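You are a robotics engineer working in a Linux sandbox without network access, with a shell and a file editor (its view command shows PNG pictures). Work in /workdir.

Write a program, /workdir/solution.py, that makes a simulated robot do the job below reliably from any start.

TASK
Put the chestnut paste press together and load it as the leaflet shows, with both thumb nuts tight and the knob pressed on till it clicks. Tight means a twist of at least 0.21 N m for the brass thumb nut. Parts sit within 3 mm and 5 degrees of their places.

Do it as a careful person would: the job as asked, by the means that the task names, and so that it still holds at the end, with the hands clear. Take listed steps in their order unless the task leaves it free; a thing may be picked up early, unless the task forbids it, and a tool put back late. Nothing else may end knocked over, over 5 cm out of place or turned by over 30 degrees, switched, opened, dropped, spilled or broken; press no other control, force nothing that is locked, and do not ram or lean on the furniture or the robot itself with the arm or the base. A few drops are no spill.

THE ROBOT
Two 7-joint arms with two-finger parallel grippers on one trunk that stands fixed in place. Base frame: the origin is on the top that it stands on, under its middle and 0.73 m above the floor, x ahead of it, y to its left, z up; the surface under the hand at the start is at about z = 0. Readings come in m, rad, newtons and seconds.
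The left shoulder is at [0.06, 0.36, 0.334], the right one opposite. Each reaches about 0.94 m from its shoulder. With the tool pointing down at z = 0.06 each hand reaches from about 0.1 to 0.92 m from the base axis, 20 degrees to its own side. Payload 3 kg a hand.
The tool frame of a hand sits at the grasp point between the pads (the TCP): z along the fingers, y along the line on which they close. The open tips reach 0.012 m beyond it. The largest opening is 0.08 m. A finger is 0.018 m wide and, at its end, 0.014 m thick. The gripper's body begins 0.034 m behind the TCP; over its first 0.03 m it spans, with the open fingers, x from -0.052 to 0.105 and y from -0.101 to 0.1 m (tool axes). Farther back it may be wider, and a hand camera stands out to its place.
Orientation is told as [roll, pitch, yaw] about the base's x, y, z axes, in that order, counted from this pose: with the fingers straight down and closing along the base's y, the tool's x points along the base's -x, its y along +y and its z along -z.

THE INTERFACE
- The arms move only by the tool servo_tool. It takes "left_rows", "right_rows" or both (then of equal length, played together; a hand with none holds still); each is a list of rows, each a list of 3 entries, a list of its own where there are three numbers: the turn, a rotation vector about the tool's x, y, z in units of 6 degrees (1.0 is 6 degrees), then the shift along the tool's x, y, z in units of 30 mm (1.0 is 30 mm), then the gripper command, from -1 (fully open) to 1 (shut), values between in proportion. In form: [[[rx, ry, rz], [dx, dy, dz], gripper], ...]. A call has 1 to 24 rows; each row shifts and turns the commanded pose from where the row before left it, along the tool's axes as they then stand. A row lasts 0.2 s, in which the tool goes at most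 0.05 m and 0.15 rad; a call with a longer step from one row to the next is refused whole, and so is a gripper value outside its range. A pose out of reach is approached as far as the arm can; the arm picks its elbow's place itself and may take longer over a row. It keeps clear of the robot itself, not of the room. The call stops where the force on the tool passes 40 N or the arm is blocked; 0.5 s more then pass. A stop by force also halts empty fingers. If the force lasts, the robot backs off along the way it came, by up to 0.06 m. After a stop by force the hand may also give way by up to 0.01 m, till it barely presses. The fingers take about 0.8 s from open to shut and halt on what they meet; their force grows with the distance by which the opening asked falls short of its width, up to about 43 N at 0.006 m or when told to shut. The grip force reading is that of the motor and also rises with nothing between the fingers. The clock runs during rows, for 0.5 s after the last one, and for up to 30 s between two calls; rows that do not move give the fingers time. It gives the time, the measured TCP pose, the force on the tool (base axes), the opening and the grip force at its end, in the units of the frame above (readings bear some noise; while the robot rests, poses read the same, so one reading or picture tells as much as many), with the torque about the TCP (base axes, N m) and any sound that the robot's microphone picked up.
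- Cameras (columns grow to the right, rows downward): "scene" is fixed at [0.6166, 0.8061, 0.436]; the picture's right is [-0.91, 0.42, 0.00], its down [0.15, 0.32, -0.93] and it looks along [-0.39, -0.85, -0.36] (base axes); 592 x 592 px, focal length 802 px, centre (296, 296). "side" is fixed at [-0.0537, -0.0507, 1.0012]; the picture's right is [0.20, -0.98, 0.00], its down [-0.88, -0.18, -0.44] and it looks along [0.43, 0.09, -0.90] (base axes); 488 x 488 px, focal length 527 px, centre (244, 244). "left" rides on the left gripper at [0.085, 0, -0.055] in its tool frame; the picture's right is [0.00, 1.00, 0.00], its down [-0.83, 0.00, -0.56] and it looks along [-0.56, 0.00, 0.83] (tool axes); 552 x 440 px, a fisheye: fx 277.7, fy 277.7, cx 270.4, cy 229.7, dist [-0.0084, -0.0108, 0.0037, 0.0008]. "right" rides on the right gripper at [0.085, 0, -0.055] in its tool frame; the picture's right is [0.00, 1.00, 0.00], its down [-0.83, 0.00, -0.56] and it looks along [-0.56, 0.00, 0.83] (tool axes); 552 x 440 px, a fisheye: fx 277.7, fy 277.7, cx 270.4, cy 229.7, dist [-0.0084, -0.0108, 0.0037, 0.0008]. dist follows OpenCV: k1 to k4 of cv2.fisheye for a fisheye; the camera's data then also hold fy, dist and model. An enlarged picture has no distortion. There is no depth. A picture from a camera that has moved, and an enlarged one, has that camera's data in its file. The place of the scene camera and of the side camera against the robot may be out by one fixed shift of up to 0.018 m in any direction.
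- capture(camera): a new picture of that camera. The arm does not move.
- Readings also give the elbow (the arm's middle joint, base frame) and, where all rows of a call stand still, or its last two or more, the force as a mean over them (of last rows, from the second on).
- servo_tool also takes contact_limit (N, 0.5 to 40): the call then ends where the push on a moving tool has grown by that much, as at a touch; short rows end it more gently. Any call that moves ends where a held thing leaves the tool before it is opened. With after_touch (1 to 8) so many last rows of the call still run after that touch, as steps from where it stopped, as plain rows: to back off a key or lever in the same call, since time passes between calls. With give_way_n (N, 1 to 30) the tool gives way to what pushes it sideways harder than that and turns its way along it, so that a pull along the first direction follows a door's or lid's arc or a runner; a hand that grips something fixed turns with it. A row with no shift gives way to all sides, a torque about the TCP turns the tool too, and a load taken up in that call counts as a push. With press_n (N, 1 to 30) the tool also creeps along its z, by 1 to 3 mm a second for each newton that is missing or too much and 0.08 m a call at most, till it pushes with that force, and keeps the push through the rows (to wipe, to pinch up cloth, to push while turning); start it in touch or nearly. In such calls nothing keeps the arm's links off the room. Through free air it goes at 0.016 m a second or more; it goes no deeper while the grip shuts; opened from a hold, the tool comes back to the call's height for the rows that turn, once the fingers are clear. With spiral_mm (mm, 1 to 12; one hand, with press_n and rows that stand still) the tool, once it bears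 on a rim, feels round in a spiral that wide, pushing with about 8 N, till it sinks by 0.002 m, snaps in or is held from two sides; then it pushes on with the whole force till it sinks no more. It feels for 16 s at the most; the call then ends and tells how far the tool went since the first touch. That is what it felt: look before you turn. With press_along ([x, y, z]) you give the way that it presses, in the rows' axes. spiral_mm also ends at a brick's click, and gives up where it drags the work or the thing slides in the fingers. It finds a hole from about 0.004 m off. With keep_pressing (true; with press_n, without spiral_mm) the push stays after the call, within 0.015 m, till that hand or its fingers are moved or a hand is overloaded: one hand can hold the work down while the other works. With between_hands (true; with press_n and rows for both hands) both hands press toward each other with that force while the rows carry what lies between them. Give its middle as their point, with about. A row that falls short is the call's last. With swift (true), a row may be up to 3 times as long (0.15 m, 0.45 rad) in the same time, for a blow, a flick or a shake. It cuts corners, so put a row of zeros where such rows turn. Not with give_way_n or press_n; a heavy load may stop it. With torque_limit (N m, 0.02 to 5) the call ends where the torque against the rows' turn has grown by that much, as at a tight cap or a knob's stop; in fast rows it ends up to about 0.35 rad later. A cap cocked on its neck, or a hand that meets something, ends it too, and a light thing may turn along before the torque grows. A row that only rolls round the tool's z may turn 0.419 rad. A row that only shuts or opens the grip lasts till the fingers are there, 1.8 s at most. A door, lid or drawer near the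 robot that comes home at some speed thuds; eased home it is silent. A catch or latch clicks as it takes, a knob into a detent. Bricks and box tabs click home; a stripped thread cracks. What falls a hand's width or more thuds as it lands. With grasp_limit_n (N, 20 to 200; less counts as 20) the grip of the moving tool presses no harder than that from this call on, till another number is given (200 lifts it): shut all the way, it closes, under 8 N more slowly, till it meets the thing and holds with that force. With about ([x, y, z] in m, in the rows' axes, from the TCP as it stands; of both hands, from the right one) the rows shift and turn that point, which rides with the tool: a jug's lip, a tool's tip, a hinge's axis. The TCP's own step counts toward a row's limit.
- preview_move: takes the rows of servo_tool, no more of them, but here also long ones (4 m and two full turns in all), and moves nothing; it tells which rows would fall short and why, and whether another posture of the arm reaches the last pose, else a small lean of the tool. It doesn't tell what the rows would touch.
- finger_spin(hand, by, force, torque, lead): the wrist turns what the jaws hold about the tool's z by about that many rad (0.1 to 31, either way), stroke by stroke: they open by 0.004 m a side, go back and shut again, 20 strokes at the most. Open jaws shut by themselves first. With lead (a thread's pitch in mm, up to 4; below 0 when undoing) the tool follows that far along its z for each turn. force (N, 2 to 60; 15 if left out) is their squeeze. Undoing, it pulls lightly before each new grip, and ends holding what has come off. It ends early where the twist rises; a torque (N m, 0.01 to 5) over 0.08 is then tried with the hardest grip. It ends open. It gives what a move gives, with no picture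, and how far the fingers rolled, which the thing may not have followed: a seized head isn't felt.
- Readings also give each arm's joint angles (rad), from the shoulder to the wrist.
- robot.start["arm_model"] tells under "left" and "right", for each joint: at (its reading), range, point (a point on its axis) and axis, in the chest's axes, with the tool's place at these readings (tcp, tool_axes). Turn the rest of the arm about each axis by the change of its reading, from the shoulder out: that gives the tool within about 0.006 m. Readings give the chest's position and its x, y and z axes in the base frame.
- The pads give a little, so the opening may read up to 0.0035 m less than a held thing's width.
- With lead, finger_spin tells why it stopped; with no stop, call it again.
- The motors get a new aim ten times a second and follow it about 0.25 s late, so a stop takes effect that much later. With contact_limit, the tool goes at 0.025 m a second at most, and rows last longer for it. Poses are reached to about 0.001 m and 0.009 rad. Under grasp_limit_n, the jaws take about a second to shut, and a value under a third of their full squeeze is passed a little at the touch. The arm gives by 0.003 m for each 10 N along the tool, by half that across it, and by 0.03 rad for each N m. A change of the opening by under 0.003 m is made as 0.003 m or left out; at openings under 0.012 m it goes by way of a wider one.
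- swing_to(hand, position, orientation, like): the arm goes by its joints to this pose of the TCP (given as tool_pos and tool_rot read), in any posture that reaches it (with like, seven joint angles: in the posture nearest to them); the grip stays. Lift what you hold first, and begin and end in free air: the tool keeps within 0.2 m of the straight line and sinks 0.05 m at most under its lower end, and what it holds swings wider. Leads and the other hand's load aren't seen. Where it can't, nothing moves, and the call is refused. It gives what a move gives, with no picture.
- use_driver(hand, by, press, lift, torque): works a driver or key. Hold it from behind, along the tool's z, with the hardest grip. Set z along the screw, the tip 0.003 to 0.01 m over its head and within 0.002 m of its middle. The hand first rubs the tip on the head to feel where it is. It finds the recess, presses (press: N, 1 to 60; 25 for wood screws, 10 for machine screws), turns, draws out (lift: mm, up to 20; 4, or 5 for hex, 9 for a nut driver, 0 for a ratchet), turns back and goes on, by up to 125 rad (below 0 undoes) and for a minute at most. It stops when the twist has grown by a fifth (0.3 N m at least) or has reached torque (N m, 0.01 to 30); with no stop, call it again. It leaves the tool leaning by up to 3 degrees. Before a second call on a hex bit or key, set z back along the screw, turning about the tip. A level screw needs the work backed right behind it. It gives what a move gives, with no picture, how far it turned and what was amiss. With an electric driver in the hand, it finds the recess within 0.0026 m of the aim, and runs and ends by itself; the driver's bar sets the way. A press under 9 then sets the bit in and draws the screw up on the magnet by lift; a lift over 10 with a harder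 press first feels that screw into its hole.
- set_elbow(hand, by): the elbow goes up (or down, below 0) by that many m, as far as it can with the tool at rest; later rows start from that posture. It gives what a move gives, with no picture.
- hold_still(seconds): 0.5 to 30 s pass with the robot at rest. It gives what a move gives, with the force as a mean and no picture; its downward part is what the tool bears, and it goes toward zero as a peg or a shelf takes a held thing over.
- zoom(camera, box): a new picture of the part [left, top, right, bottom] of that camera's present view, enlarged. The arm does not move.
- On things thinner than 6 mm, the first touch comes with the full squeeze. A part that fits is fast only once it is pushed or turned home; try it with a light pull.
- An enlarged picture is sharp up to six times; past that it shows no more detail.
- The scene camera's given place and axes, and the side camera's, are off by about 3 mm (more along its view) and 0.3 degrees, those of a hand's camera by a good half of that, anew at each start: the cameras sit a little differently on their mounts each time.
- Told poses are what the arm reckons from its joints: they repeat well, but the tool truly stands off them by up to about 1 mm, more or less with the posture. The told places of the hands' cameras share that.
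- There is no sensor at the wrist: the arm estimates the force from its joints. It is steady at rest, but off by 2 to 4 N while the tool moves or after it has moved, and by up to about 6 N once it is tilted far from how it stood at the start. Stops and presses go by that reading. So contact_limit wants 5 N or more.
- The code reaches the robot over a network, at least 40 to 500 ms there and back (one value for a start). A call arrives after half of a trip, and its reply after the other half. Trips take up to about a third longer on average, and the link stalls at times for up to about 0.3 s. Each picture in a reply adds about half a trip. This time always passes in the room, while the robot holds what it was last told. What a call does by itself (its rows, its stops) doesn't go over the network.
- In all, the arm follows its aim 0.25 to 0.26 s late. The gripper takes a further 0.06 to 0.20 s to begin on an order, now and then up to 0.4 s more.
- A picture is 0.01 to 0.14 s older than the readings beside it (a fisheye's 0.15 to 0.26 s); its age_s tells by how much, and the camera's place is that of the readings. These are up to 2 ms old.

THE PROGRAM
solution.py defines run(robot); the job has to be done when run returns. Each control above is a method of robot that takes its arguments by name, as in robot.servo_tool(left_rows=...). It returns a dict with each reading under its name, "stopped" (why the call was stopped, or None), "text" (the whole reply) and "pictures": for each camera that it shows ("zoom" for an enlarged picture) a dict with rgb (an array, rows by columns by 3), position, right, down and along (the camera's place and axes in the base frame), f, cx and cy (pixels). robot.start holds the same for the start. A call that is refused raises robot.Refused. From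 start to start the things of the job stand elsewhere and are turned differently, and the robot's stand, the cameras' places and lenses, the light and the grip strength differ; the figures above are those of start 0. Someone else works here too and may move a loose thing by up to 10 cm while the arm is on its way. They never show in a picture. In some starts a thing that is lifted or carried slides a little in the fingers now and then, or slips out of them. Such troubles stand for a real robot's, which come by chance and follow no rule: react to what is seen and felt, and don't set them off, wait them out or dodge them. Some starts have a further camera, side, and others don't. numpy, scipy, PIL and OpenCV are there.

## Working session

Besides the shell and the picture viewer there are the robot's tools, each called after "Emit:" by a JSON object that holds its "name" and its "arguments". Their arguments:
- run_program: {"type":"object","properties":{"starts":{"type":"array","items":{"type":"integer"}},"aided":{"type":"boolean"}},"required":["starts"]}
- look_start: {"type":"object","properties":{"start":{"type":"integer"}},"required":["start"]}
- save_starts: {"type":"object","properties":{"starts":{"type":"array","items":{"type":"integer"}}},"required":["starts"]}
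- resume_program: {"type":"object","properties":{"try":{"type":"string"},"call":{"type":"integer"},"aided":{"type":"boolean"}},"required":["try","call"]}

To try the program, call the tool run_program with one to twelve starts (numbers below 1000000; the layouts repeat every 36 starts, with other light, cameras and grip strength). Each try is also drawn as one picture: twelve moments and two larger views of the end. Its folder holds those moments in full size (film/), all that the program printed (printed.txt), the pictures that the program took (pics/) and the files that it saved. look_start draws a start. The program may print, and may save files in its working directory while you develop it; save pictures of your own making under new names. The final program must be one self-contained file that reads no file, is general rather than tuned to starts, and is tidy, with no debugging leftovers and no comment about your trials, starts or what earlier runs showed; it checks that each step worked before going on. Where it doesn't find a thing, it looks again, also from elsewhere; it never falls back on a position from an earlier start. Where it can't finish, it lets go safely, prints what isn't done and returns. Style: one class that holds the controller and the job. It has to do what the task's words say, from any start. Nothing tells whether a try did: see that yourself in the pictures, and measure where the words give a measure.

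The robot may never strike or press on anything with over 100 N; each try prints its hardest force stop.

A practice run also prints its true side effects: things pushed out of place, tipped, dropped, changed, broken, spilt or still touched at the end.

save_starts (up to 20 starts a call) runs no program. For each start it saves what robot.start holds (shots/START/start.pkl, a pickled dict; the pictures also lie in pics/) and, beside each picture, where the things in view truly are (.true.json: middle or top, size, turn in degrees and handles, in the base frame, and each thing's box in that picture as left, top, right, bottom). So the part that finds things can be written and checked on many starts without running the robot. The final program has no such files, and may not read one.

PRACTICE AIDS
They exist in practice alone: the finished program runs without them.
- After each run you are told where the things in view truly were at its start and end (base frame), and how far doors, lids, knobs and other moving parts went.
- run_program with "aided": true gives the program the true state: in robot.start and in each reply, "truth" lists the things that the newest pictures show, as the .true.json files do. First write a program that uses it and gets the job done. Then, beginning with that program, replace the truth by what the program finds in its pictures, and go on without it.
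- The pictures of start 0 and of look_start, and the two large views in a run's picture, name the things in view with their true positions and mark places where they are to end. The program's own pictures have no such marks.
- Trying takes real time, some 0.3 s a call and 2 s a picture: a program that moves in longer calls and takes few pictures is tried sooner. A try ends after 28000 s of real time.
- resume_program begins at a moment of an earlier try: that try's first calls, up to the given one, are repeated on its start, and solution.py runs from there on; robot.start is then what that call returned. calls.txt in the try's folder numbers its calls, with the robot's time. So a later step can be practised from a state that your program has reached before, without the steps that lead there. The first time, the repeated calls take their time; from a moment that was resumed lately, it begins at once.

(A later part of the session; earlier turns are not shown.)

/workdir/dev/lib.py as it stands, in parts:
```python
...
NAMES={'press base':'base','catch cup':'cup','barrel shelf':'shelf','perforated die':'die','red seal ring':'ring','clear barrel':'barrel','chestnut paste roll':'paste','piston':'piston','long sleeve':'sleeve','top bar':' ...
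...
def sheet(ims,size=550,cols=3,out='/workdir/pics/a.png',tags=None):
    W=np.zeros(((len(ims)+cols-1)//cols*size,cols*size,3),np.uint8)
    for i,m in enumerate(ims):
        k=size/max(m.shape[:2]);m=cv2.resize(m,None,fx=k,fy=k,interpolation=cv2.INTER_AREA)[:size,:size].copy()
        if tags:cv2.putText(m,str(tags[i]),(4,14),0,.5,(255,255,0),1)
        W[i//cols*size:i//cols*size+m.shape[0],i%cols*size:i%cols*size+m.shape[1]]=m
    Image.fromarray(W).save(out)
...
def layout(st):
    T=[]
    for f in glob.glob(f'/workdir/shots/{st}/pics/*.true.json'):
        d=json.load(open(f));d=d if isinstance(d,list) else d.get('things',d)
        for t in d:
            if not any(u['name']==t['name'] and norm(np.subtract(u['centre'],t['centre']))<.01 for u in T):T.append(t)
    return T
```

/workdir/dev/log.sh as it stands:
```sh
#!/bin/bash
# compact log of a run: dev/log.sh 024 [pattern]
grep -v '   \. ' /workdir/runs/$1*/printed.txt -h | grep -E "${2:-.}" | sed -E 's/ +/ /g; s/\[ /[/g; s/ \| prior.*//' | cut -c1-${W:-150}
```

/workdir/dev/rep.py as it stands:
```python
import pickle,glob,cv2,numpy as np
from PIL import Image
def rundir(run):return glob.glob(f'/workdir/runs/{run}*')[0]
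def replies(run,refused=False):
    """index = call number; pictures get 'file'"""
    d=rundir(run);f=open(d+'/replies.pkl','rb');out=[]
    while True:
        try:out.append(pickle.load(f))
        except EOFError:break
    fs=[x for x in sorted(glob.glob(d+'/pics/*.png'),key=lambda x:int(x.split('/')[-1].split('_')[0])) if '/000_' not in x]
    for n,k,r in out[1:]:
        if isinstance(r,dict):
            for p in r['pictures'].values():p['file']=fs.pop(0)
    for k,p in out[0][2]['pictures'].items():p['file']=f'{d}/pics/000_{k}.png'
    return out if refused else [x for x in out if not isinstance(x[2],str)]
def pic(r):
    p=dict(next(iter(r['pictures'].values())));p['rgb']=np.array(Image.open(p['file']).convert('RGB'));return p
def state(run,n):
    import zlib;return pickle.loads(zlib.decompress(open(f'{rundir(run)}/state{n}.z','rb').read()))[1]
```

```bash
cd /workdir; dev/log.sh 030_start0 | cut -c1-170 | tail -52
```

```text
 self.command("swing_to", hand=self.hand, position=(pose[:3, 3] / 1000).tolist(), like=goal.tolist(),
 ~~~~~~~~~~~~^^^^^^^^^^^^^^^^^^^^^^^^^^^^^^^^^^^^^^^^^^^^^^^^^^^^^^^^^^^^^^^^^^^^^^^^^^^^^^^^^^^^^^^^
 orientation=Rotation.from_matrix(pose[:3, :3] @ FINGERS_DOWN).as_euler("xyz").tolist())
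 ^^^^^^^^^^^^^^^^^^^^^^^^^^^^^^^^^^^^^^^^^^^^^^^^^^^^^^^^^^^^^^^^^^^^^^^^^^^^^^^^^^^^^^^
 File "solution.py", line 1623, in command
 try:return super().command(name,**kw)
 ~~~~~~~~~~~~~~~^^^^^^^^^^^
 File "solution.py", line 1015, in command
 self.readings = getattr(self.robot, name)(**arguments)
 ~~~~~~~~~~~~~~~~~~~~~~~~~^^^^^^^^^^^^^
 File "solution.py", line 1607, in call
 try:r=getattr(s.r,name)(**kw)
 ~~~~~~~~~~~~~~~~~^^^^^^
 ~~~~~~~~~~~~^^
Refused: it found no way there; nothing moved
During handling of the above exception, another exception occurred:
Traceback (most recent call last):
 File "solution.py", line 1676, in run
 job.run();job.say('END cpu %.0f'%_tm.process_time())
 ~~~~~~~^^
 File "solution.py", line 1584, in run
 self.use(OTHER[self.hand])
 ~~~~~~~~^^^^^^^^^^^^^^^^^^
 File "solution.py", line 1098, in use
 self.swing(waiting)
 ~~~~~~~~~~^^^^^^^^^
 File "solution.py", line 1070, in swing
 self.swing_straight(self.joints(), joints)
 ~~~~~~~~~~~~~~~~~~~^^^^^^^^^^^^^^^^^^^^^^^
 File "solution.py", line 1082, in swing_straight
 self.swing_straight(start, (start + goal) / 2)
 ~~~~~~~~~~~~~~~~~~~^^^^^^^^^^^^^^^^^^^^^^^^^^^
 File "solution.py", line 1082, in swing_straight
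 self.swing_straight(start, (start + goal) / 2)
 ~~~~~~~~~~~~~~~~~~~^^^^^^^^^^^^^^^^^^^^^^^^^^^
 File "solution.py", line 1082, in swing_straight
 self.swing_straight(start, (start + goal) / 2)
 ~~~~~~~~~~~~~~~~~~~^^^^^^^^^^^^^^^^^^^^^^^^^^^
 File "solution.py", line 1080, in swing_straight
 self.glide(pose, 25)
 ~~~~~~~~~~^^^^^^^^^^
 File "solution.py", line 1044, in glide
 raise RuntimeError("the arm fell short of its aim")
RuntimeError: the arm fell short of its aim
```

```bash
cd /workdir && dev/log.sh 030_start2 | cut -c1-140 | grep -vE "PRESS 8|PART .* like 0\.[5-9]" | head -150
```

```text
#35 56s SURVEY cpu 42 base [331.8 102.3] 25 shelf(273,250,15):0.62 bar(273,336,14):0.66 ring(77,-194,-0):0.90 die(204,-37,-0):0.68 paste(467
#35 56s ===== cup
#35 56s PLAN cup cost 17.5 right tilt 12 pick 1.3 put 1.4 RELAY[360. -210.] cpu 12
#44 104s PART cup moved [0. 0. 0.] like 0.00 ERR cup [68.2 -71.3 14.6] lean 0.0/0
cup: the cup is not where it was
#75 158s SURVEY cpu 45 base [332.2 102.6] 25 shelf(273,250,15):0.62 bar(273,336,15):0.65 ring(77,-194,-1):0.90 die(204,-37,-1):0.68 paste(46
#75 158s ===== cup
#75 158s PLAN cup cost 7.9 left tilt 0 pick 3.9 put 4.0 cpu 1
#83 204s PART cup moved [1.2 0.2 0. ] like 0.46 ERR cup [0.2 0.3 0.5] lean 0.1/0
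#91 218s LOAD cup change [-0.4 -0. 0.9] [0.1 -0.1 0. ] sup 0.59 ERR cup [-0.3 0.4 -1.5] lean 0.2/0
#94 224s LOAD cup change [-0.3 0. 0.4] [-0.2 0.2 -0. ] sup 0.52 ERR cup [-0.7 0. -1.5] lean 0.3/0
#94 224s PRESS 3 moved [0.4 -0.2 0.6] 0.1 sup 0.61 ERR base [-0.6 -0.1 -0.9] lean 0.0/0 dyaw 0.6 REL [-0.1 0.1 0.6]
#104 241s SEAT cup True sup 0.24 z 16.0 lean 0.2 ERR cup [-0.3 0.8 0.5] lean 0.0/0
#105 245s ===== shelf
#105 245s PLAN shelf cost 6.3 right tilt 0 pick 0.7 put 5.0 cpu 1
#125 288s LOAD shelf change [0.5 -0.2 0.3] [-0. -0.3 -0. ] sup 0.65 ERR shelf [0.1 0.4 -0. ] lean 0.3/1 dyaw -0.2
#128 294s LOAD shelf change [-0.3 -0.9 0.7] [0.6 0.6 0.3] sup 0.75 ERR shelf [-0.5 -0. -1.3] lean 0.7/1 dyaw 0.7
#128 294s PRESS 3 moved [-0.1 0.1 -0.3] -0.1 sup 0.76 ERR base [0.2 0.1 -2.2] lean 0.3/0 dyaw 0.5 REL [-0.7 -0.1 -0.9]
#139 318s SEAT shelf True sup 0.60 z 60.7 lean 1.5 ERR shelf [-0.1 -0.2 0. ] lean 0.0/0 dyaw 0.6
#140 321s ===== die
#140 321s PLAN die cost 3.7 right tilt 0 pick 1.7 put 2.0 cpu 1
#149 340s PART die moved [-0.1 -0.4 0. ] like 0.32 ERR die [-0.4 0. -0. ] lean 0.1/0
#157 355s LOAD die change [-0.4 0. 1.6] [0.1 -0.4 -0. ] sup 0.70 ERR die [-1.3 0.2 -1.3] lean 0.3/0
#160 361s LOAD die change [0.3 -0.1 0.5] [-0.1 -0.1 0. ] sup 0.71 ERR die [-1.3 -0.1 -1.2] lean 0.4/1
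#160 361s PRESS 3 moved [-0.1 0.1 -0. ] 0.1 sup 0.80 ERR shelf [-0.5 0.1 -0.9] lean 0.2/0 dyaw 0.4 REL [-0.8 -0.2 0.3]
#170 378s SEAT die True sup 0.44 z 60.5 lean 0.1 ERR die [-0.2 -0.4 -0. ] lean 0.0/0
#171 382s ===== ring
#171 382s PLAN ring cost 5.7 left tilt 0 pick 1.4 put 3.7 cpu 1
#190 424s LOAD ring change [-0.4 0.5 0.2] [-0.3 0. -0. ] sup 0.73 ERR ring [-0.3 0.9 -0.9] lean 0.6/0
#193 430s LOAD ring change [0.1 0. -0. ] [0. -0.1 -0. ] sup 0.77 ERR ring [-0.1 0.7 -0.4] lean 0.3/0
#193 430s PRESS 3 moved [0.1 0.1 0.1] 0.1 sup 0.72 ERR die [-0.5 0.1 -1.3] lean 0.0/0 REL [0.4 0.6 -0.9]
#203 446s SEAT ring True sup 0.71 z 78.1 lean 0.1 ERR ring [-0.2 0.3 -0.5] lean 0.0/0
#204 450s ===== barrel
#204 450s PLAN barrel cost 2.8 left tilt 0 pick 0.7 put 2.1 cpu 1
#209 457s PART barrel moved [-0.2 0.4 -0.1] like 0.32 ERR barrel [-1.4 -0.8 -0. ] lean 0.3/0
#212 463s PART barrel moved [0.7 0.1 0. ] like 0.21 ERR barrel [-1.1 -0. 0. ] lean 0.5/0
#220 478s LOAD barrel change [0. -0.2 1.2] [-0.3 0.1 -0. ] sup 0.36 ERR barrel [-0.8 0.5 -0.6] lean 0.9/0
#223 484s LOAD barrel change [0.1 -0. -0.1] [-0. 0.1 0. ] sup 0.38 ERR barrel [-0.8 0.6 -0.6] lean 0.1/1
#223 484s PRESS 3 moved [0.5 0.4 0. ] 0.0 sup 0.74 ERR die [-0.7 0.2 -1. ] lean 0.1/0 REL [-0.1 0.4 -0.5]
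#233 502s SEAT barrel True sup 0.21 z 83.1 lean 0.2 ERR barrel [-0.5 0.1 0. ] lean 0.0/0
#234 505s ===== paste
#234 505s PLAN paste cost 2.0 left tilt 0 pick 0.7 put 1.3 cpu 1
#239 514s PART paste moved [-1.3 0.1 -0.9] like 0.32 ERR paste [-1.9 -0.5 -3.5] lean 1.3/13
#242 520s PART paste moved [0. 0. 0.] like 0.11 ERR paste [-1.9 -0.5 -3.5] lean 1.3/13
paste: the paste is not where it was
#300 648s SURVEY cpu 89 base [333.5 104. ] 25 bar(273,335,14):0.66 paste(287,-813,-2):0.38 bush(228,-131,-1):0.89 nut(576,-247,-1):0.83 nut(
#300 648s ===== paste
#300 648s PLAN paste cost 2.3 right tilt 0 pick 1.0 put 0.7 cpu 1
#307 695s PART paste moved [0. 0. 0.] like 0.06 ERR paste [694.8 -67.6 -6.4] lean 0.0/13
paste: the paste is not where it was
#364 816s SURVEY cpu 88 base [333.5 104. ] 25 bar(273,335,14):0.66 paste(467,-138,1):0.37 bush(228,-131,-1):0.89 nut(576,-247,-2):0.82 nut(4
#364 816s ===== paste
#364 816s PLAN paste cost 1.5 right tilt 0 pick 0.8 put 0.7 cpu 1
#369 853s PART paste moved [-2.3 -0.1 -0.8] like 0.48 ERR paste [-1. -1.2 -3.5] lean 2.1/13
#372 859s PART paste moved [-2.6 0.2 0. ] like 0.28 ERR paste [1. -0.3 -3.5] lean 3.4/13
#380 874s LOAD paste change [5. -0.1 -9.9] [0. -0.9 -0. ] sup 0.38 ERR paste [5.4 -0.3 6.7] lean 3.7/13
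#383 880s LOAD paste change [-0.1 0. 0.4] [-0. -0.5 0. ] sup 0.40 ERR paste [4.6 0.6 6.1] lean 0.5/10
#383 880s PRESS 3 moved [-0.3 0. -0.2] 0.1 sup 0.71 ERR barrel [-0.2 -0.4 -2.3] lean 0.2/0 REL [4.8 1. -8.4]
#395 902s LOAD paste change [-3. 0. 8.9] [0.1 0.1 -0. ] sup 0.52 ERR paste [-0. -0.1 -0.7] lean 0.4/1
#395 902s PRESS 3 moved [-0.4 -0.1 0. ] 0.1 sup 0.56 ERR barrel [2.6 -0.4 -2.1] lean 0.1/0 REL [-2.6 0.3 -1.4]
#406 921s SEAT paste True sup 0.48 z 92.3 lean 0.6 ERR paste [2. 0. 0.6] lean 0.0/0
#407 925s ===== piston
#407 925s PLAN piston cost 1.9 right tilt 0 pick 1.2 put 0.7 cpu 1
#423 953s LOAD piston change [-0.3 -0.4 0.3] [-0.3 0.3 0. ] sup 0.65 ERR piston [-0.7 0. -0.7] lean 0.3/0
#426 959s LOAD piston change [-0.1 0. 0.2] [0. -0.2 -0. ] sup 0.70 ERR piston [-0.5 0.3 -1.3] lean 0.6/1
#426 959s PRESS 3 moved [-0.4 -0. 1.2] -0.0 sup 0.65 ERR barrel [1. -1.6 -0.6] lean 0.2/0 REL [-1.5 1.9 0.7]
#436 977s SEAT piston True sup 0.41 z 125.4 lean 0.1 ERR piston [-0.6 -0.6 0.5] lean 0.0/0
#437 980s ===== sleeve
#437 980s PLAN sleeve cost 4.2 right tilt 0 pick 0.8 put 3.4 cpu 2
#437 980s PLAN sleeve cost 4.1 right tilt 0 pick 0.7 put 3.4 cpu 2
#453 1010s LOAD sleeve change [-0.2 0.3 0.9] [0.2 -0.2 -0. ] sup 0.67 ERR sleeve [-0.6 -0.3 -0.9] lean 0.7/0
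#456 1016s LOAD sleeve change [0.4 -0.2 -0.4] [-0. 0.3 -0. ] sup 0.69 ERR sleeve [-0.3 0.4 -1.2] lean 0.5/1
#456 1016s PRESS 3 moved [-0.6 -0.3 0.1] 0.1 sup 0.69 ERR base [-0.6 -0.7 -2.1] lean 0.2/0 dyaw 0.6 REL [0.3 1.1 -0.9]
#467 1038s SEAT sleeve True sup 0.49 z 69.4 lean 0.1 ERR sleeve [0.1 0. 0. ] lean 0.0/0
#468 1042s ===== sleeve
#468 1042s PLAN sleeve cost 4.2 right tilt 0 pick 0.8 put 3.3 cpu 2
#484 1070s LOAD sleeve change [-0.8 -0.2 1. ] [-0.1 -0.6 0. ] sup 0.73 ERR sleeve [-1. 0.4 -1.3] lean 0.8/0
#487 1076s LOAD sleeve change [0.5 -0.2 -0.3] [-0.1 0.4 0. ] sup 0.79 ERR sleeve [0.2 -0.4 -1.2] lean 0.3/1
#487 1076s PRESS 3 moved [-0.2 -0.4 -0.1] -0.0 sup 0.79 ERR base [0.5 -0.3 -1.8] lean 0.3/0 dyaw 0.6 REL [-0.3 -0.2 -0.6]
#498 1099s SEAT sleeve True sup 0.42 z 68.9 lean 0.3 ERR sleeve [0.5 -0.4 0. ] lean 0.0/0
#499 1102s ===== bar
#499 1102s PLAN bar cost 3.5 right tilt 0 pick 2.0 put 1.4 cpu 0
 REFUSED swing_to it found no way there; nothing moved
 REFUSED swing_to it found no way there; nothing moved
 REFUSED swing_to it found no way there; nothing moved
 REFUSED swing_to it found no way there; nothing moved
 REFUSED swing_to it found no way there; nothing moved
#520 1147s LOAD bar change [0.2 -0.2 0.5] [-0. -0.1 0.4] sup 0.79 ERR bar [-0.5 -0.1 -1. ] lean 0.2/0 dyaw -0.2
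#523 1153s LOAD bar change [0. -0.1 0. ] [-0.1 0. -0.1] sup 0.79 ERR bar [0.1 -0.2 -0.9] lean 0.1/0 dyaw -0.3
#523 1153s PRESS 3 moved [-0.1 0.6 -0.1] -0.1 sup 0.62 ERR base [0.2 -0.1 -0.9] lean 0.0/0 dyaw 0.6 REL [-0.2 -0.2 -0. ]
#539 1183s SEAT bar True sup 0.74 z 151.3 lean 0.2 ERR bar [-0.1 -0.3 0. ] lean 0.0/0 dyaw 0.5
#540 1186s ===== bush
#540 1186s PLAN bush cost 3.9 left tilt 0 pick 0.7 put 2.6 cpu 2
#561 1233s LOAD bush change [-0.1 -0. -0.1] [0. 0.3 0. ] sup 0.53 ERR bush [-0.8 0.4 -0.6] lean 0.6/0
#563 1239s LOAD bush change [-0.1 -0. 0. ] [-0. 0.1 -0. ] sup 0.56 ERR bush [-0.8 0.5 -0.9] lean 0.3/0
#563 1239s PRESS 3 moved [0. 0.3 0.1] 0.1 sup 0.60 ERR piston [-0.1 0.1 -0. ] lean 0.4/0 REL [-0.7 0.4 0.8]
#581 1269s SEAT bush True sup 0.30 z 152.0 lean 0.1 ERR bush [-0.2 -0. 0. ] lean 0.0/0
#582 1272s ===== nut
#582 1272s PLAN nut cost 3.4 right tilt 0 pick 0.7 put 2.2 cpu 1
#582 1272s PLAN nut cost 3.0 left tilt 0 pick 0.7 put 2.3 cpu 1
#591 1288s PART nut moved [-0.2 1.1 0. ] like 0.43 ERR nut [0.7 -0.3 -0. ] lean 0.0/0
#599 1302s LOAD nut change [-0.4 -0. 0.5] [-0.1 -0.5 0. ] sup 0.62 ERR nut [-0.4 -0. -0.4] lean 0.3/0
#602 1308s LOAD nut change [0.1 -0. -0.1] [-0. 0.7 0. ] sup 0.70 ERR nut [0.4 0.3 -0.6] lean 0.8/1
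#602 1308s PRESS 3 moved [0.4 0.2 0.1] 0.1 sup 0.67 ERR base [-0.2 -0.6 -0.8] lean 0.2/0 dyaw 0.6 REL [0.5 0.9 -0.1]
#703 1521s SEAT nut True sup 0.20 z 161.3 lean 0.4 ERR nut [-1. 0.6 0. ] lean 0.0/0
#704 1524s ===== nut
#704 1524s PLAN nut cost 2.8 right tilt 0 pick 0.7 put 1.5 cpu 1
#715 1548s PART nut moved [-0.6 0.6 0. ] like 0.38 ERR nut [0.2 0.1 -0. ] lean 0.0/0
nut: stopped in row 11 (right hand): the held thing left the tool; the commanded pose is now the measured one
#749 1607s SURVEY cpu 17 base [333.3 104. ] 25 nut(611,-228,-1):0.73 knob(321,-315,0):0.79
#749 1607s ===== nut
#749 1607s PLAN nut cost 2.8 right tilt 0 pick 0.7 put 1.5 cpu 1
#760 1648s PART nut moved [-1. 0.4 0. ] like 0.16 ERR nut [2. -0.8 0. ] lean 0.1/180
#768 1663s LOAD nut change [0.2 -0.1 1.9] [0. -1.4 0. ] sup 0.52 ERR nut [1.9 0.1 -1.6] lean 1.4/180
#771 1670s LOAD nut change [-0.1 -0.2 0.9] [0. -1.1 -0. ] sup 0.52 ERR nut [2.2 -0.1 -3. ] lean 1.4/179
#771 1670s PRESS 3 moved [-0.1 -0.2 -0. ] 0.3 sup 0.75 ERR base [0.2 -0.3 -1.6] lean 0.2/0 dyaw 0.8 REL [1.9 0.3 1.4]
nut: the nut has left the fingers
#882 1905s SURVEY cpu 53 base [334.1 103.4] 25 knob(321,-316,-0):0.76
#882 1905s ===== nut
nut: the nut is not to be seen
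#939 2042s SURVEY cpu 45 base [334.1 103.4] 25 knob(321,-316,-0):0.76
#939 2042s ===== nut
nut: the nut is not to be seen
#996 2177s SURVEY cpu 50 base [334.1 103.4] 25 knob(321,-316,0):0.77
#996 2177s ===== nut
nut: the nut is not to be seen
#1053 2318s SURVEY cpu 52 base [334.1 103.4] 25 knob(321,-316,0):0.76
#1053 2318s ===== nut
nut: the nut is not to be seen
Not done: nut, knob
#1056 2358s END cpu 548
```

```bash
cd /workdir && dev/log.sh 030_start0 "=====|PLAN|^[a-z]+:|SURVEY|HOVER|SEAT" | cut -c1-130; grep -n "=====" runs/030_start0/printed.txt | tail -8 | head -3; awk '/===== piston/{f=1} f' runs/030_start0/printed.txt | head -40 | sed -E 's/ +/ /g' | cut -c1-170
```

```text
#35 49s SURVEY cpu 42 base [180.9 7.1] 140 shelf(269,282,15):0.73 bar(289,366,15):0.72 ring(315,-142,-2):0.94 die(302,168,-0):0.81
#35 49s ===== cup
#35 49s PLAN cup cost 5.4 left tilt 0 pick 0.7 put 4.0 cpu 1
#67 137s SEAT cup True sup 0.26 z 16.0 lean 0.5 ERR cup [-0.1 -0.9 0.5] lean 0.0/0
#68 141s ===== shelf
#68 141s PLAN shelf cost 7.0 right tilt 0 pick 1.1 put 5.3 cpu 1
#103 215s SEAT shelf True sup 0.72 z 61.1 lean 0.2 ERR shelf [-0.5 -0. 0. ] lean 0.0/0 dyaw 0.2
#104 218s ===== die
#104 218s PLAN die cost 3.2 right tilt 0 pick 0.7 put 2.5 cpu 1
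#134 268s SEAT die True sup 0.34 z 60.6 lean 0.1 ERR die [-0.7 -0.3 -0. ] lean 0.0/0
#135 271s ===== ring
#135 271s PLAN ring cost 5.1 left tilt 0 pick 0.7 put 3.8 cpu 2
#169 339s SEAT ring True sup 0.66 z 77.5 lean 0.1 ERR ring [1. 0. -0.5] lean 0.0/0
#170 342s ===== barrel
#170 342s PLAN barrel cost 2.8 left tilt 0 pick 0.7 put 2.1 cpu 1
#200 394s SEAT barrel True sup 0.29 z 82.8 lean 0.5 ERR barrel [-1.1 0.1 0. ] lean 0.0/0
#201 397s ===== paste
#201 397s PLAN paste cost 2.2 left tilt 0 pick 0.8 put 1.3 cpu 1
#231 447s SEAT paste True sup 0.06 z 89.9 lean 0.1 ERR paste [0.4 -0.1 0.5] lean 0.0/0
#232 450s ===== piston
#232 450s PLAN piston cost 2.7 left tilt 0 pick 1.4 put 1.2 cpu 1
piston: the arm fell short of its aim
piston: the arm fell short of its aim
#272 523s SURVEY cpu 31 base [181.1 6.6] 140 bar(289,366,15):0.72 bush(435,-175,-2):0.91 nut(382,-273,-2):0.85 nut(427,-344,-1):0.
#272 523s ===== piston
#272 523s PLAN piston cost 2.7 left tilt 0 pick 1.4 put 1.2 cpu 1
piston: the arm fell short of its aim
piston: the arm fell short of its aim
#313 630s SURVEY cpu 31 base [181.1 6.6] 140 bar(289,366,15):0.72 bush(435,-175,-2):0.91 nut(382,-273,-2):0.85 nut(427,-344,-2):0.
#313 630s ===== piston
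#313 630s PLAN piston cost 2.7 left tilt 0 pick 1.4 put 1.2 cpu 1
piston: the arm fell short of its aim
piston: the arm fell short of its aim
58:#68 141s ===== shelf
96:#104 218s ===== die
129:#135 271s ===== ring
#232 450s ===== piston
#232 450s PLAN piston cost 2.7 left tilt 0 pick 1.4 put 1.2 cpu 1
#233 454s . r swing_straight<swing [-324.6 -495.9 301.3] w=47.0 F [-0.7 0.5 1. ] 
#234 456s . l grip [180.9 6.8 276.1] w=25.3 F [-2.5 -0.5 -1.2] 
 REFUSED swing_to it found no way there; nothing moved
#234 456s . l swing_straight<swing [180.9 6.8 276.1] w=25.3 F [-2.5 -0.5 -1.2] 
#235 459s . l swing_straight<swing [ 204.2 -156.3 334.2] w=25.3 F [-1.9 -0.7 0.1] 
 REFUSED swing_to it found no way there; nothing moved
#235 459s . l swing_straight<swing [ 204.2 -156.3 334.2] w=25.3 F [-1.9 -0.7 0.1] 
#236 461s . l swing_straight<swing [ 209.4 -232.4 342.3] w=25.3 F [-2.8 0. -0.2] 
 REFUSED swing_to it found no way there; nothing moved
#236 461s . l swing_straight<swing [ 209.4 -232.4 342.3] w=25.3 F [-2.8 0. -0.2] 
#237 463s . l swing_straight<swing [ 209.2 -266.6 341.1] w=25.3 F [-2.2 -0.3 0.3] 
 REFUSED swing_to it found no way there; nothing moved
#237 463s . l swing_straight<swing [ 209.2 -266.6 341.1] w=25.3 F [-2.2 -0.3 0.3] 
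#238 464s . l swing_straight<swing [ 209.2 -274.1 340.1] w=25.3 F [-2.4 -0.9 -1.1] 
piston: the arm fell short of its aim
#239 466s . l grip<free_hand [ 209.1 -274.1 340.2] w=33.3 F [-2.4 -0.8 -1.1] 
 REFUSED swing_to it found no way there; nothing moved
#239 466s . r swing_straight<swing [-324.9 -496.7 301.4] w=47.0 F [-0.7 0.1 0.6] 
 REFUSED swing_to it found no way there; nothing moved
#239 466s . r swing_straight<swing [-324.9 -496.7 301.4] w=47.0 F [-0.7 0.1 0.6] 
 REFUSED swing_to it found no way there; nothing moved
#239 466s . r swing_straight<swing [-324.9 -496.7 301.4] w=47.0 F [-0.7 0.1 0.6] 
#240 469s . r swing_straight<swing [-312. -519.8 301.1] w=47.0 F [-2.5 0.1 0.8] 
piston: the arm fell short of its aim
#241 470s . r grip<free_hand [-312.1 -519.7 301.1] w=55.0 F [-2.7 0.1 1. ] 
#242 474s . l swing_straight<swing [598.5 360.5 362.2] w=33.3 F [-2.3 -1.1 0. ] 
#243 478s . l swing_straight<swing [ 88.6 767.2 301.8] w=33.3 F [-2. 0. -0.8] 
#244 479s . r grip<survey [-312. -519.7 301.1] w=80.0 F [-2.5 0.1 1. ] 
#245 483s . r swing_straight<swing [ 48.6 -752.1 358.8] w=80.0 F [-2.1 -0.4 -0.2] 
#246 486s . r swing_straight<swing [ 417.9 -478.5 366.9] w=80.0 F [-1.9 -1.9 0.7] 
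#247 487s . r survey [ 417.8 -478.7 367. ] w=80.0 F [-1.9 -2. 0.5] 
#250 492s . r swing_straight<swing [ 507.2 -179.6 366.7] w=80.0 F [-0.8 -4.8 -0.6] 
#251 493s . r survey [ 507.9 -178.7 366.9] w=80.0 F [-1.4 -4.5 -0.4] 
#254 497s . r swing_straight<swing [ 277.1 -138.9 367. ] w=80.0 F [-1.1 -1.3 -0.7] 
#255 498s . r survey [ 277.6 -138.8 367. ] w=80.0 F [-1.1 -1.3 -0.6] 
#258 503s . r swing_straight<swing [ 332.7 -641.6 358.7] w=80.0 F [-3.5 -0.5 -0.4] 
#259 505s . r swing_straight<swing [ 89. -767.8 301. ] w=80.0 F [-1.1 -1.7 0.4] 
#260 507s . l grip<survey [ 88.5 767.4 301.3] w=79.8 F [-0.7 -0.4 -0.6] 
```

```bash
cd /workdir && awk '/^#603 /{f=1} /^#722 /{f=0} f' runs/030_start2/printed.txt | sed -E 's/ +/ /g; s/\[ /[/g' | grep -vE "grip<screw|l screw_down" | cut -c1-150 | awk 'NR<22 || NR>38'
```

```text
#603 1312s . l pass_gate<insert [277.1 78.7 211.2] u=190.1 w=26.4 F [-1.3 -1.2 -0.3] 
#604 1314s . l pass_gate<insert [277.2 78.4 205.1] u=184.0 w=26.4 F [-1.4 -1.1 -0.1] 
#605 1315s . l pass_gate<insert [278.3 78.6 202. ] u=180.9 w=26.4 F [-1.7 -0.6 -0.2] 
#606 1316s . l pass_gate<insert [277. 79.3 200.8] u=179.7 w=26.4 F [-1.3 -0.6 0.2] 
#607 1319s . l lower_to<pass_gate [277.1 79.3 193. ] u=171.9 w=26.4 F [-1.6 -1. 0.7] 
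#608 1320s . l slide_home<insert [277.2 79.4 191.8] u=170.7 w=26.4 F [-1.2 -1.5 1. ] 
#609 1322s . l lower_to<slide_home [277.3 79. 190.2] u=169.1 w=26.4 F [1.5 0.5 3.7] 
#610 1324s . l roll<screw_down [277.3 78.6 189.8] u=168.7 w=26.4 F [-0.5 -2.8 6. ] tq -0.03 
#612 1330s . l roll<screw_down [276.8 79.3 188.1] w=38.2 F [-1.7 -0.6 0.3] tq -0.07 
#615 1336s . l roll<screw_down [277. 78.5 188.6] u=167.5 w=26.4 F [-0.8 -1.1 0.1] tq 0.03 
#617 1341s . l roll<screw_down [277.5 78.7 188.7] w=37.6 F [-2.1 -1. 0.1] tq -0.03 
#620 1348s . l roll<screw_down [277. 79. 187.9] u=166.8 w=26.8 F [-1.6 0.5 1.4] tq 0.15 
#622 1352s . l roll<screw_down [277.2 79.3 187.4] w=37.6 F [-2.7 -0.3 0.1] tq 0.16 
#625 1359s . l roll<screw_down [277. 78.8 187.4] u=166.3 w=26.6 F [-2.5 2.9 1.4] tq 0.22 
#627 1364s . l roll<screw_down [277.6 78.5 186.8] w=37.6 F [-2.3 -0.7 -0.6] tq -0.02 
#630 1371s . l roll<screw_down [276.8 79.1 186.7] u=165.6 w=26.8 F [-3.6 3.2 2.8] tq 0.03 
#632 1376s . l roll<screw_down [277.3 78.9 185.8] w=37.6 F [-1.3 -0.8 -0.3] tq 0.06 
#635 1382s . l roll<screw_down [277. 78.9 186. ] u=164.9 w=26.4 F [-1.3 -1.9 -0.1] tq -0.02 
#637 1387s . l roll<screw_down [277.4 79. 186.1] w=38.4 F [-1.6 -0.9 -0.6] tq -0.02 
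#640 1394s . l roll<screw_down [277.1 78.7 184. ] u=162.9 w=27.0 F [-1.8 -0.7 0.7] tq 0.09 
#642 1399s . l roll<screw_down [277.5 78. 183.6] w=38.0 F [-0.7 -1. 0.2] tq -0.05 
#687 1494s . l roll<screw_down [278.1 78.3 182.9] w=38.4 F [-0.8 -1.2 -0.4] tq 0.03 
#690 1499s . l roll<screw_down [276.9 78.7 182.9] u=161.8 w=26.4 F [-1.6 -2. -0.9] tq 0.18 
#692 1504s . l roll<screw_down [277.2 79.1 184. ] w=38.2 F [-1.4 -0.5 -1. ] tq 0.17 
#695 1509s . l roll<screw_down [277.5 78.6 182.4] u=161.3 w=26.6 F [-2.7 -1.5 -1.5] tq 0.24 STOP the torque grew by the amount asked; the commanded po
#697 1512s . l roll<screw_down [277.1 78.6 182. ] w=37.6 F [-2.1 -1.3 0.7] tq 0.01 
#700 1517s . l roll<screw_down [277.6 79.3 183.9] u=162.8 w=26.4 F [-1.2 -1.5 -0.9] tq 0.18 STOP the torque grew by the amount asked; the commanded po
#701 1518s . l grip<let_go [277.6 79.3 183.9] w=36.4 F [-1. -1.4 -0.8] 
#702 1521s . l let_go [277.6 79.4 204.7] w=36.4 F [-2.7 -0.3 -1.4] 
#703 1521s SEAT nut True sup 0.20 z 161.3 lean 0.4 ERR nut [-1. 0.6 0. ] lean 0.0/0
#704 1524s . l rise [277.2 79.2 276.3] w=36.4 F [-1.8 -1.5 -0.5] 
#704 1524s ===== nut
#704 1524s PLAN nut cost 2.8 right tilt 0 pick 0.7 put 1.5 cpu 1
#705 1529s . l swing_straight<swing [421.3 513.1 358.8] w=36.4 F [-2.6 -1.1 0. ] 
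#706 1532s . l swing_straight<swing [88.7 767.2 301.3] w=36.4 F [-0.7 -0.8 -0.5] 
#707 1534s . r grip [88.8 -767.1 301.3] w=39.2 F [1.1 -1.2 1.6] 
#708 1536s . r swing_straight<swing [333.2 -641.1 359.2] w=39.2 F [2.2 -0.6 1. ] 
#709 1540s . r swing_straight<swing [576.1 -247.3 288. ] w=39.2 F [1.9 -2.2 3.2] 
#710 1541s . r hover [576.1 -247.3 288. ] w=39.2 F [2. -2.2 3.2] 
#712 1541s PART nut moved [0.6 0.3 1.8] like 0.84 ERR nut [0.6 -0.6 -0. ] lean 0.0/0
#713 1546s . r go_down<take [575.9 -247. 75.1] w=39.2 F [1.8 -1.8 1.4] 
#714 1548s . r go_down<take [576.3 -246.7 51.6] w=39.2 F [1.1 -0.8 2.1] 
#715 1548s PART nut moved [-0.6 0.6 0. ] like 0.38 ERR nut [0.2 0.1 -0. ] lean 0.0/0
#716 1551s . r take [575.5 -246. 31.1] w=39.2 F [0.7 0. 2.6] 
#717 1553s . r take [576.1 -245.9 19.6] w=39.2 F [1.7 -2.3 1.2] 
#718 1555s . r grip<take [576.1 -245.9 19.6] w=26.8 F [1.9 -2.5 1.2] 
#719 1558s . r rise<take [577.1 -247.4 247.3] u=227.7 w=0.0 F [1.3 -1. 0.7] STOP the held thing left the tool; the commanded pose is now the HEARD thu
nut: stopped in row 11 (right hand): the held thing left the tool; the commanded pose is now the measured one
#720 1561s . r grip<free_hand [576.8 -246.3 247.5] w=8.0 F [1.4 -1.5 0.7] 
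#721 1563s . r rise<free_hand [577.5 -246.4 276.3] w=8.0 F [0.3 0.2 -0.6] 
```

View /workdir/runs/030_start2/film.png

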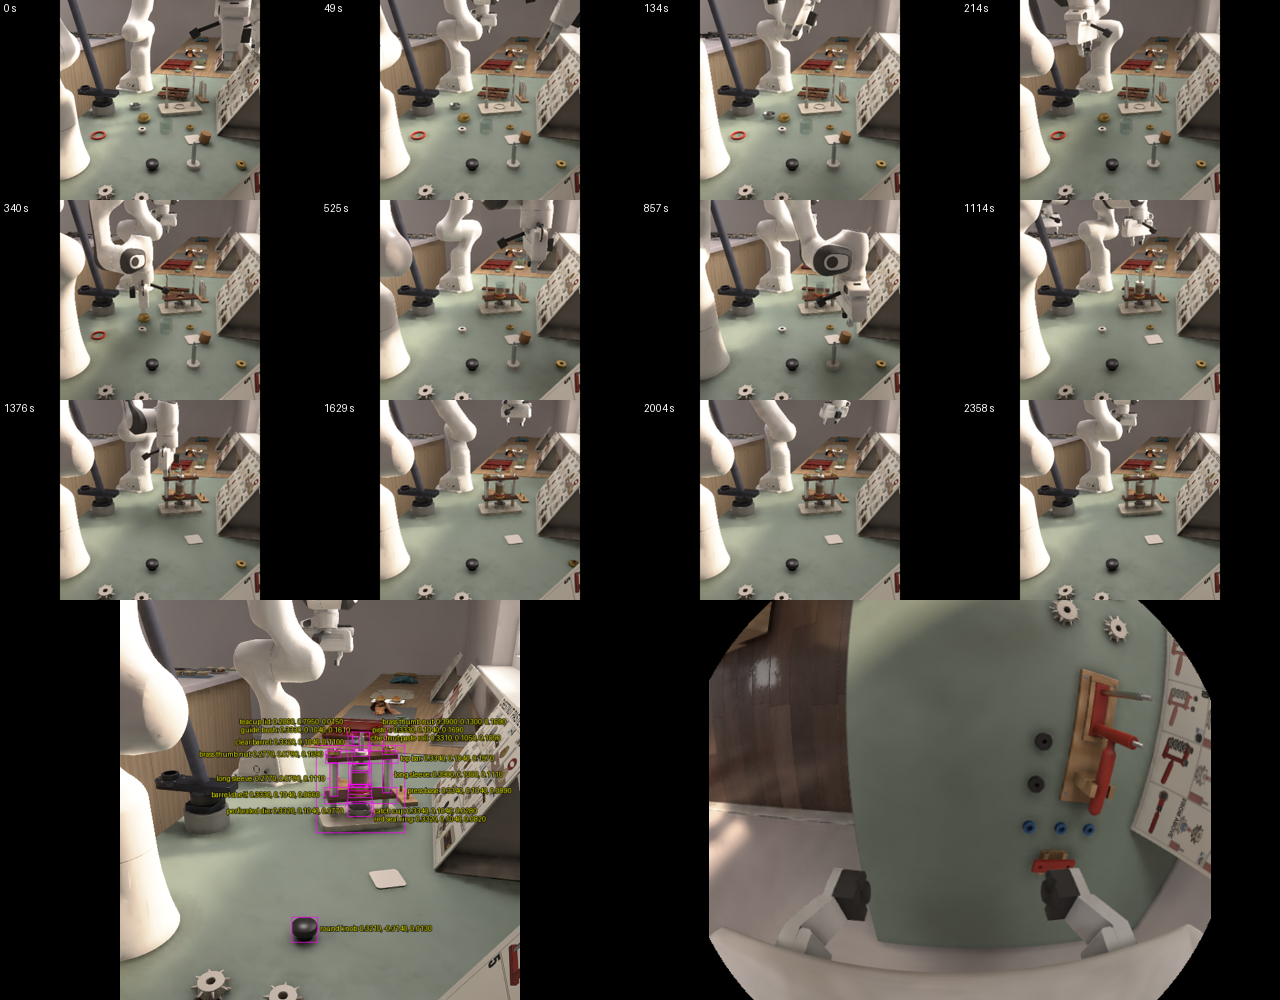

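```bash
cd /workdir && ls -l --time-style=full-iso runs/030_start0 runs/030_start2 | awk '{print $7,$9}' | cut -c1-8,19- | sort | tr '\n' ' '; echo; awk '/^#640 /{f=1} /^#703 /{f=0} f' runs/030_start2/printed.txt | grep "roll<" | grep "u=" | sed -E 's/ +/ /g; s/\[ /[/g' | cut -c1-130; cd dev; python3 - <<'EOF'
from lib import *
for st in range(20):
    T=layout(st)
    print(st,[(NAMES[t['name']],t['tilt'],t['foot_top_z'][0]) for t in T if t['name'] in NAMES and (t['tilt']>1 or t['name'].startswith('chest'))])
EOF
```

```text
          00:00:00 calls.txt 00:00:00 calls.txt 00:00:00 film.png 00:00:00 film.png 15:24:24 solution.py 15:24:24 solution.py 15:26:02 state35.z 15:26:03 state35.z 15:27:14 state68.z 15:28:17 state75.z 15:28:23 state104.z 15:29:16 state135.z 15:29:23 state105.z 15:30:20 state170.z 15:30:36 state140.z 15:31:17 state201.z 15:31:33 state171.z 15:32:11 state232.z 15:32:34 state204.z 15:33:33 state234.z 15:33:42 state272.z 15:35:03 pics 15:35:32 state313.z 15:36:11 printed.txt 15:36:11 replies.pkl 15:36:28 film 15:36:58 state300.z 15:40:30 state364.z 15:42:47 state407.z 15:43:56 state437.z 15:44:59 state468.z 15:46:00 state499.z 15:47:16 state540.z 15:48:58 state582.z 15:55:32 state704.z 15:56:55 state749.z 16:03:38 state882.z 16:05:58 state939.z 16:08:25 state996.z 16:10:24 pics 16:10:56 state1053.z 16:11:18 printed.txt 16:11:18 replies.pkl 16:12:10 film 
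#640 1394s . l roll<screw_down [277.1 78.7 184. ] u=162.9 w=27.0 F [-1.8 -0.7 0.7] tq 0.09 
#645 1406s . l roll<screw_down [277.1 78.8 183.6] u=162.5 w=26.4 F [-1.3 -1.6 0.2] tq 0.07 
#650 1418s . l roll<screw_down [277.3 78.4 183.2] u=162.1 w=26.8 F [-1.4 0.9 3.9] tq 0.09 
#655 1429s . l roll<screw_down [276.7 79.2 182.3] u=161.2 w=26.6 F [-5.4 0.9 0.2] tq 0.09 
#660 1439s . l roll<screw_down [276.7 79. 182.4] u=161.3 w=26.4 F [-2.5 -1.9 -0.4] tq -0.08 STOP the torque grew by the amount ask
#665 1448s . l roll<screw_down [277.3 78.6 183.5] u=162.4 w=26.4 F [-3. -1.6 -0.6] tq 0.13 
#670 1461s . l roll<screw_down [277.3 78.5 182.9] u=161.8 w=26.8 F [-3.4 -4.3 0.3] tq 0.05 
#675 1472s . l roll<screw_down [277.5 78. 183. ] u=161.9 w=26.4 F [-0.8 -2.2 -0.2] tq 0.21 STOP the torque grew by the amount aske
#680 1480s . l roll<screw_down [277.2 78.2 183.9] u=162.8 w=26.4 F [-2.6 -4.2 0.1] tq 0.26 
#685 1490s . l roll<screw_down [278.1 78.4 183.1] u=162.0 w=26.4 F [-2.4 -0.7 0.6] tq 0.2 STOP the torque grew by the amount asked
#690 1499s . l roll<screw_down [276.9 78.7 182.9] u=161.8 w=26.4 F [-1.6 -2. -0.9] tq 0.18 
#695 1509s . l roll<screw_down [277.5 78.6 182.4] u=161.3 w=26.6 F [-2.7 -1.5 -1.5] tq 0.24 STOP the torque grew by the amount ask
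#700 1517s . l roll<screw_down [277.6 79.3 183.9] u=162.8 w=26.4 F [-1.2 -1.5 -0.9] tq 0.18 STOP the torque grew by the amount ask
0 [('paste', 0, 0.0)]
1 [('paste', 0, 0.0)]
2 [('paste', 13, -0.001)]
3 [('paste', 0, 0.0)]
4 [('paste', 0, 0.0)]
5 [('paste', 0, 0.0)]
6 [('paste', 0, 0.0)]
7 [('paste', 0, 0.0)]
8 [('paste', 0, 0.0)]
9 [('paste', 0, 0.0)]
10 [('paste', 0, 0.0)]
11 [('paste', 0, 0.0)]
12 [('paste', 0, 0.0)]
13 [('paste', 0, 0.0)]
14 [('paste', 0, 0.004)]
15 [('paste', 0, 0.0)]
16 [('paste', 0, 0.0)]
17 [('paste', 0, 0.0)]
18 [('paste', 0, 0.0)]
19 [('paste', 0, 0.0)]
```

```bash
cd /workdir/dev && python3 - <<'EOF'
from lib import *
from rep import *
R=replies('030_start2')
ims=[pic(R[i][2])['rgb'] for i in (239,242,369,372,380,760)]
sheet(ims,420,3,tags=(239,242,369,372,380,760))
print([ (R[i][0]) for i in (239,242,369,372,380,760)])
print(R[719][2]['heard'],R[719][2]['stopped'])
print([t for t in R[239][2]['truth'] if 'paste' in t['name'] or t['name'] not in NAMES])
EOF
```

```text
['zoom', 'zoom', 'zoom', 'zoom', 'zoom', 'zoom']
thud stopped in row 11 (right hand): the held thing left the tool; the commanded pose is now the measured one
[{'name': 'chestnut paste roll', 'centre': [0.464, -0.138, 0.021], 'size': [0.037, 0.037, 0.035], 'yaw': -153.0, 'tilt': 13, 'foot_top_z': [-0.001, 0.043]}, {'name': 'paste board', 'centre': [0.424, -0.133, 0.002], 'size': [0.056, 0.056, 0.004], 'yaw': -64.0, 'tilt': 0, 'foot_top_z': [0.0, 0.004]}]
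```

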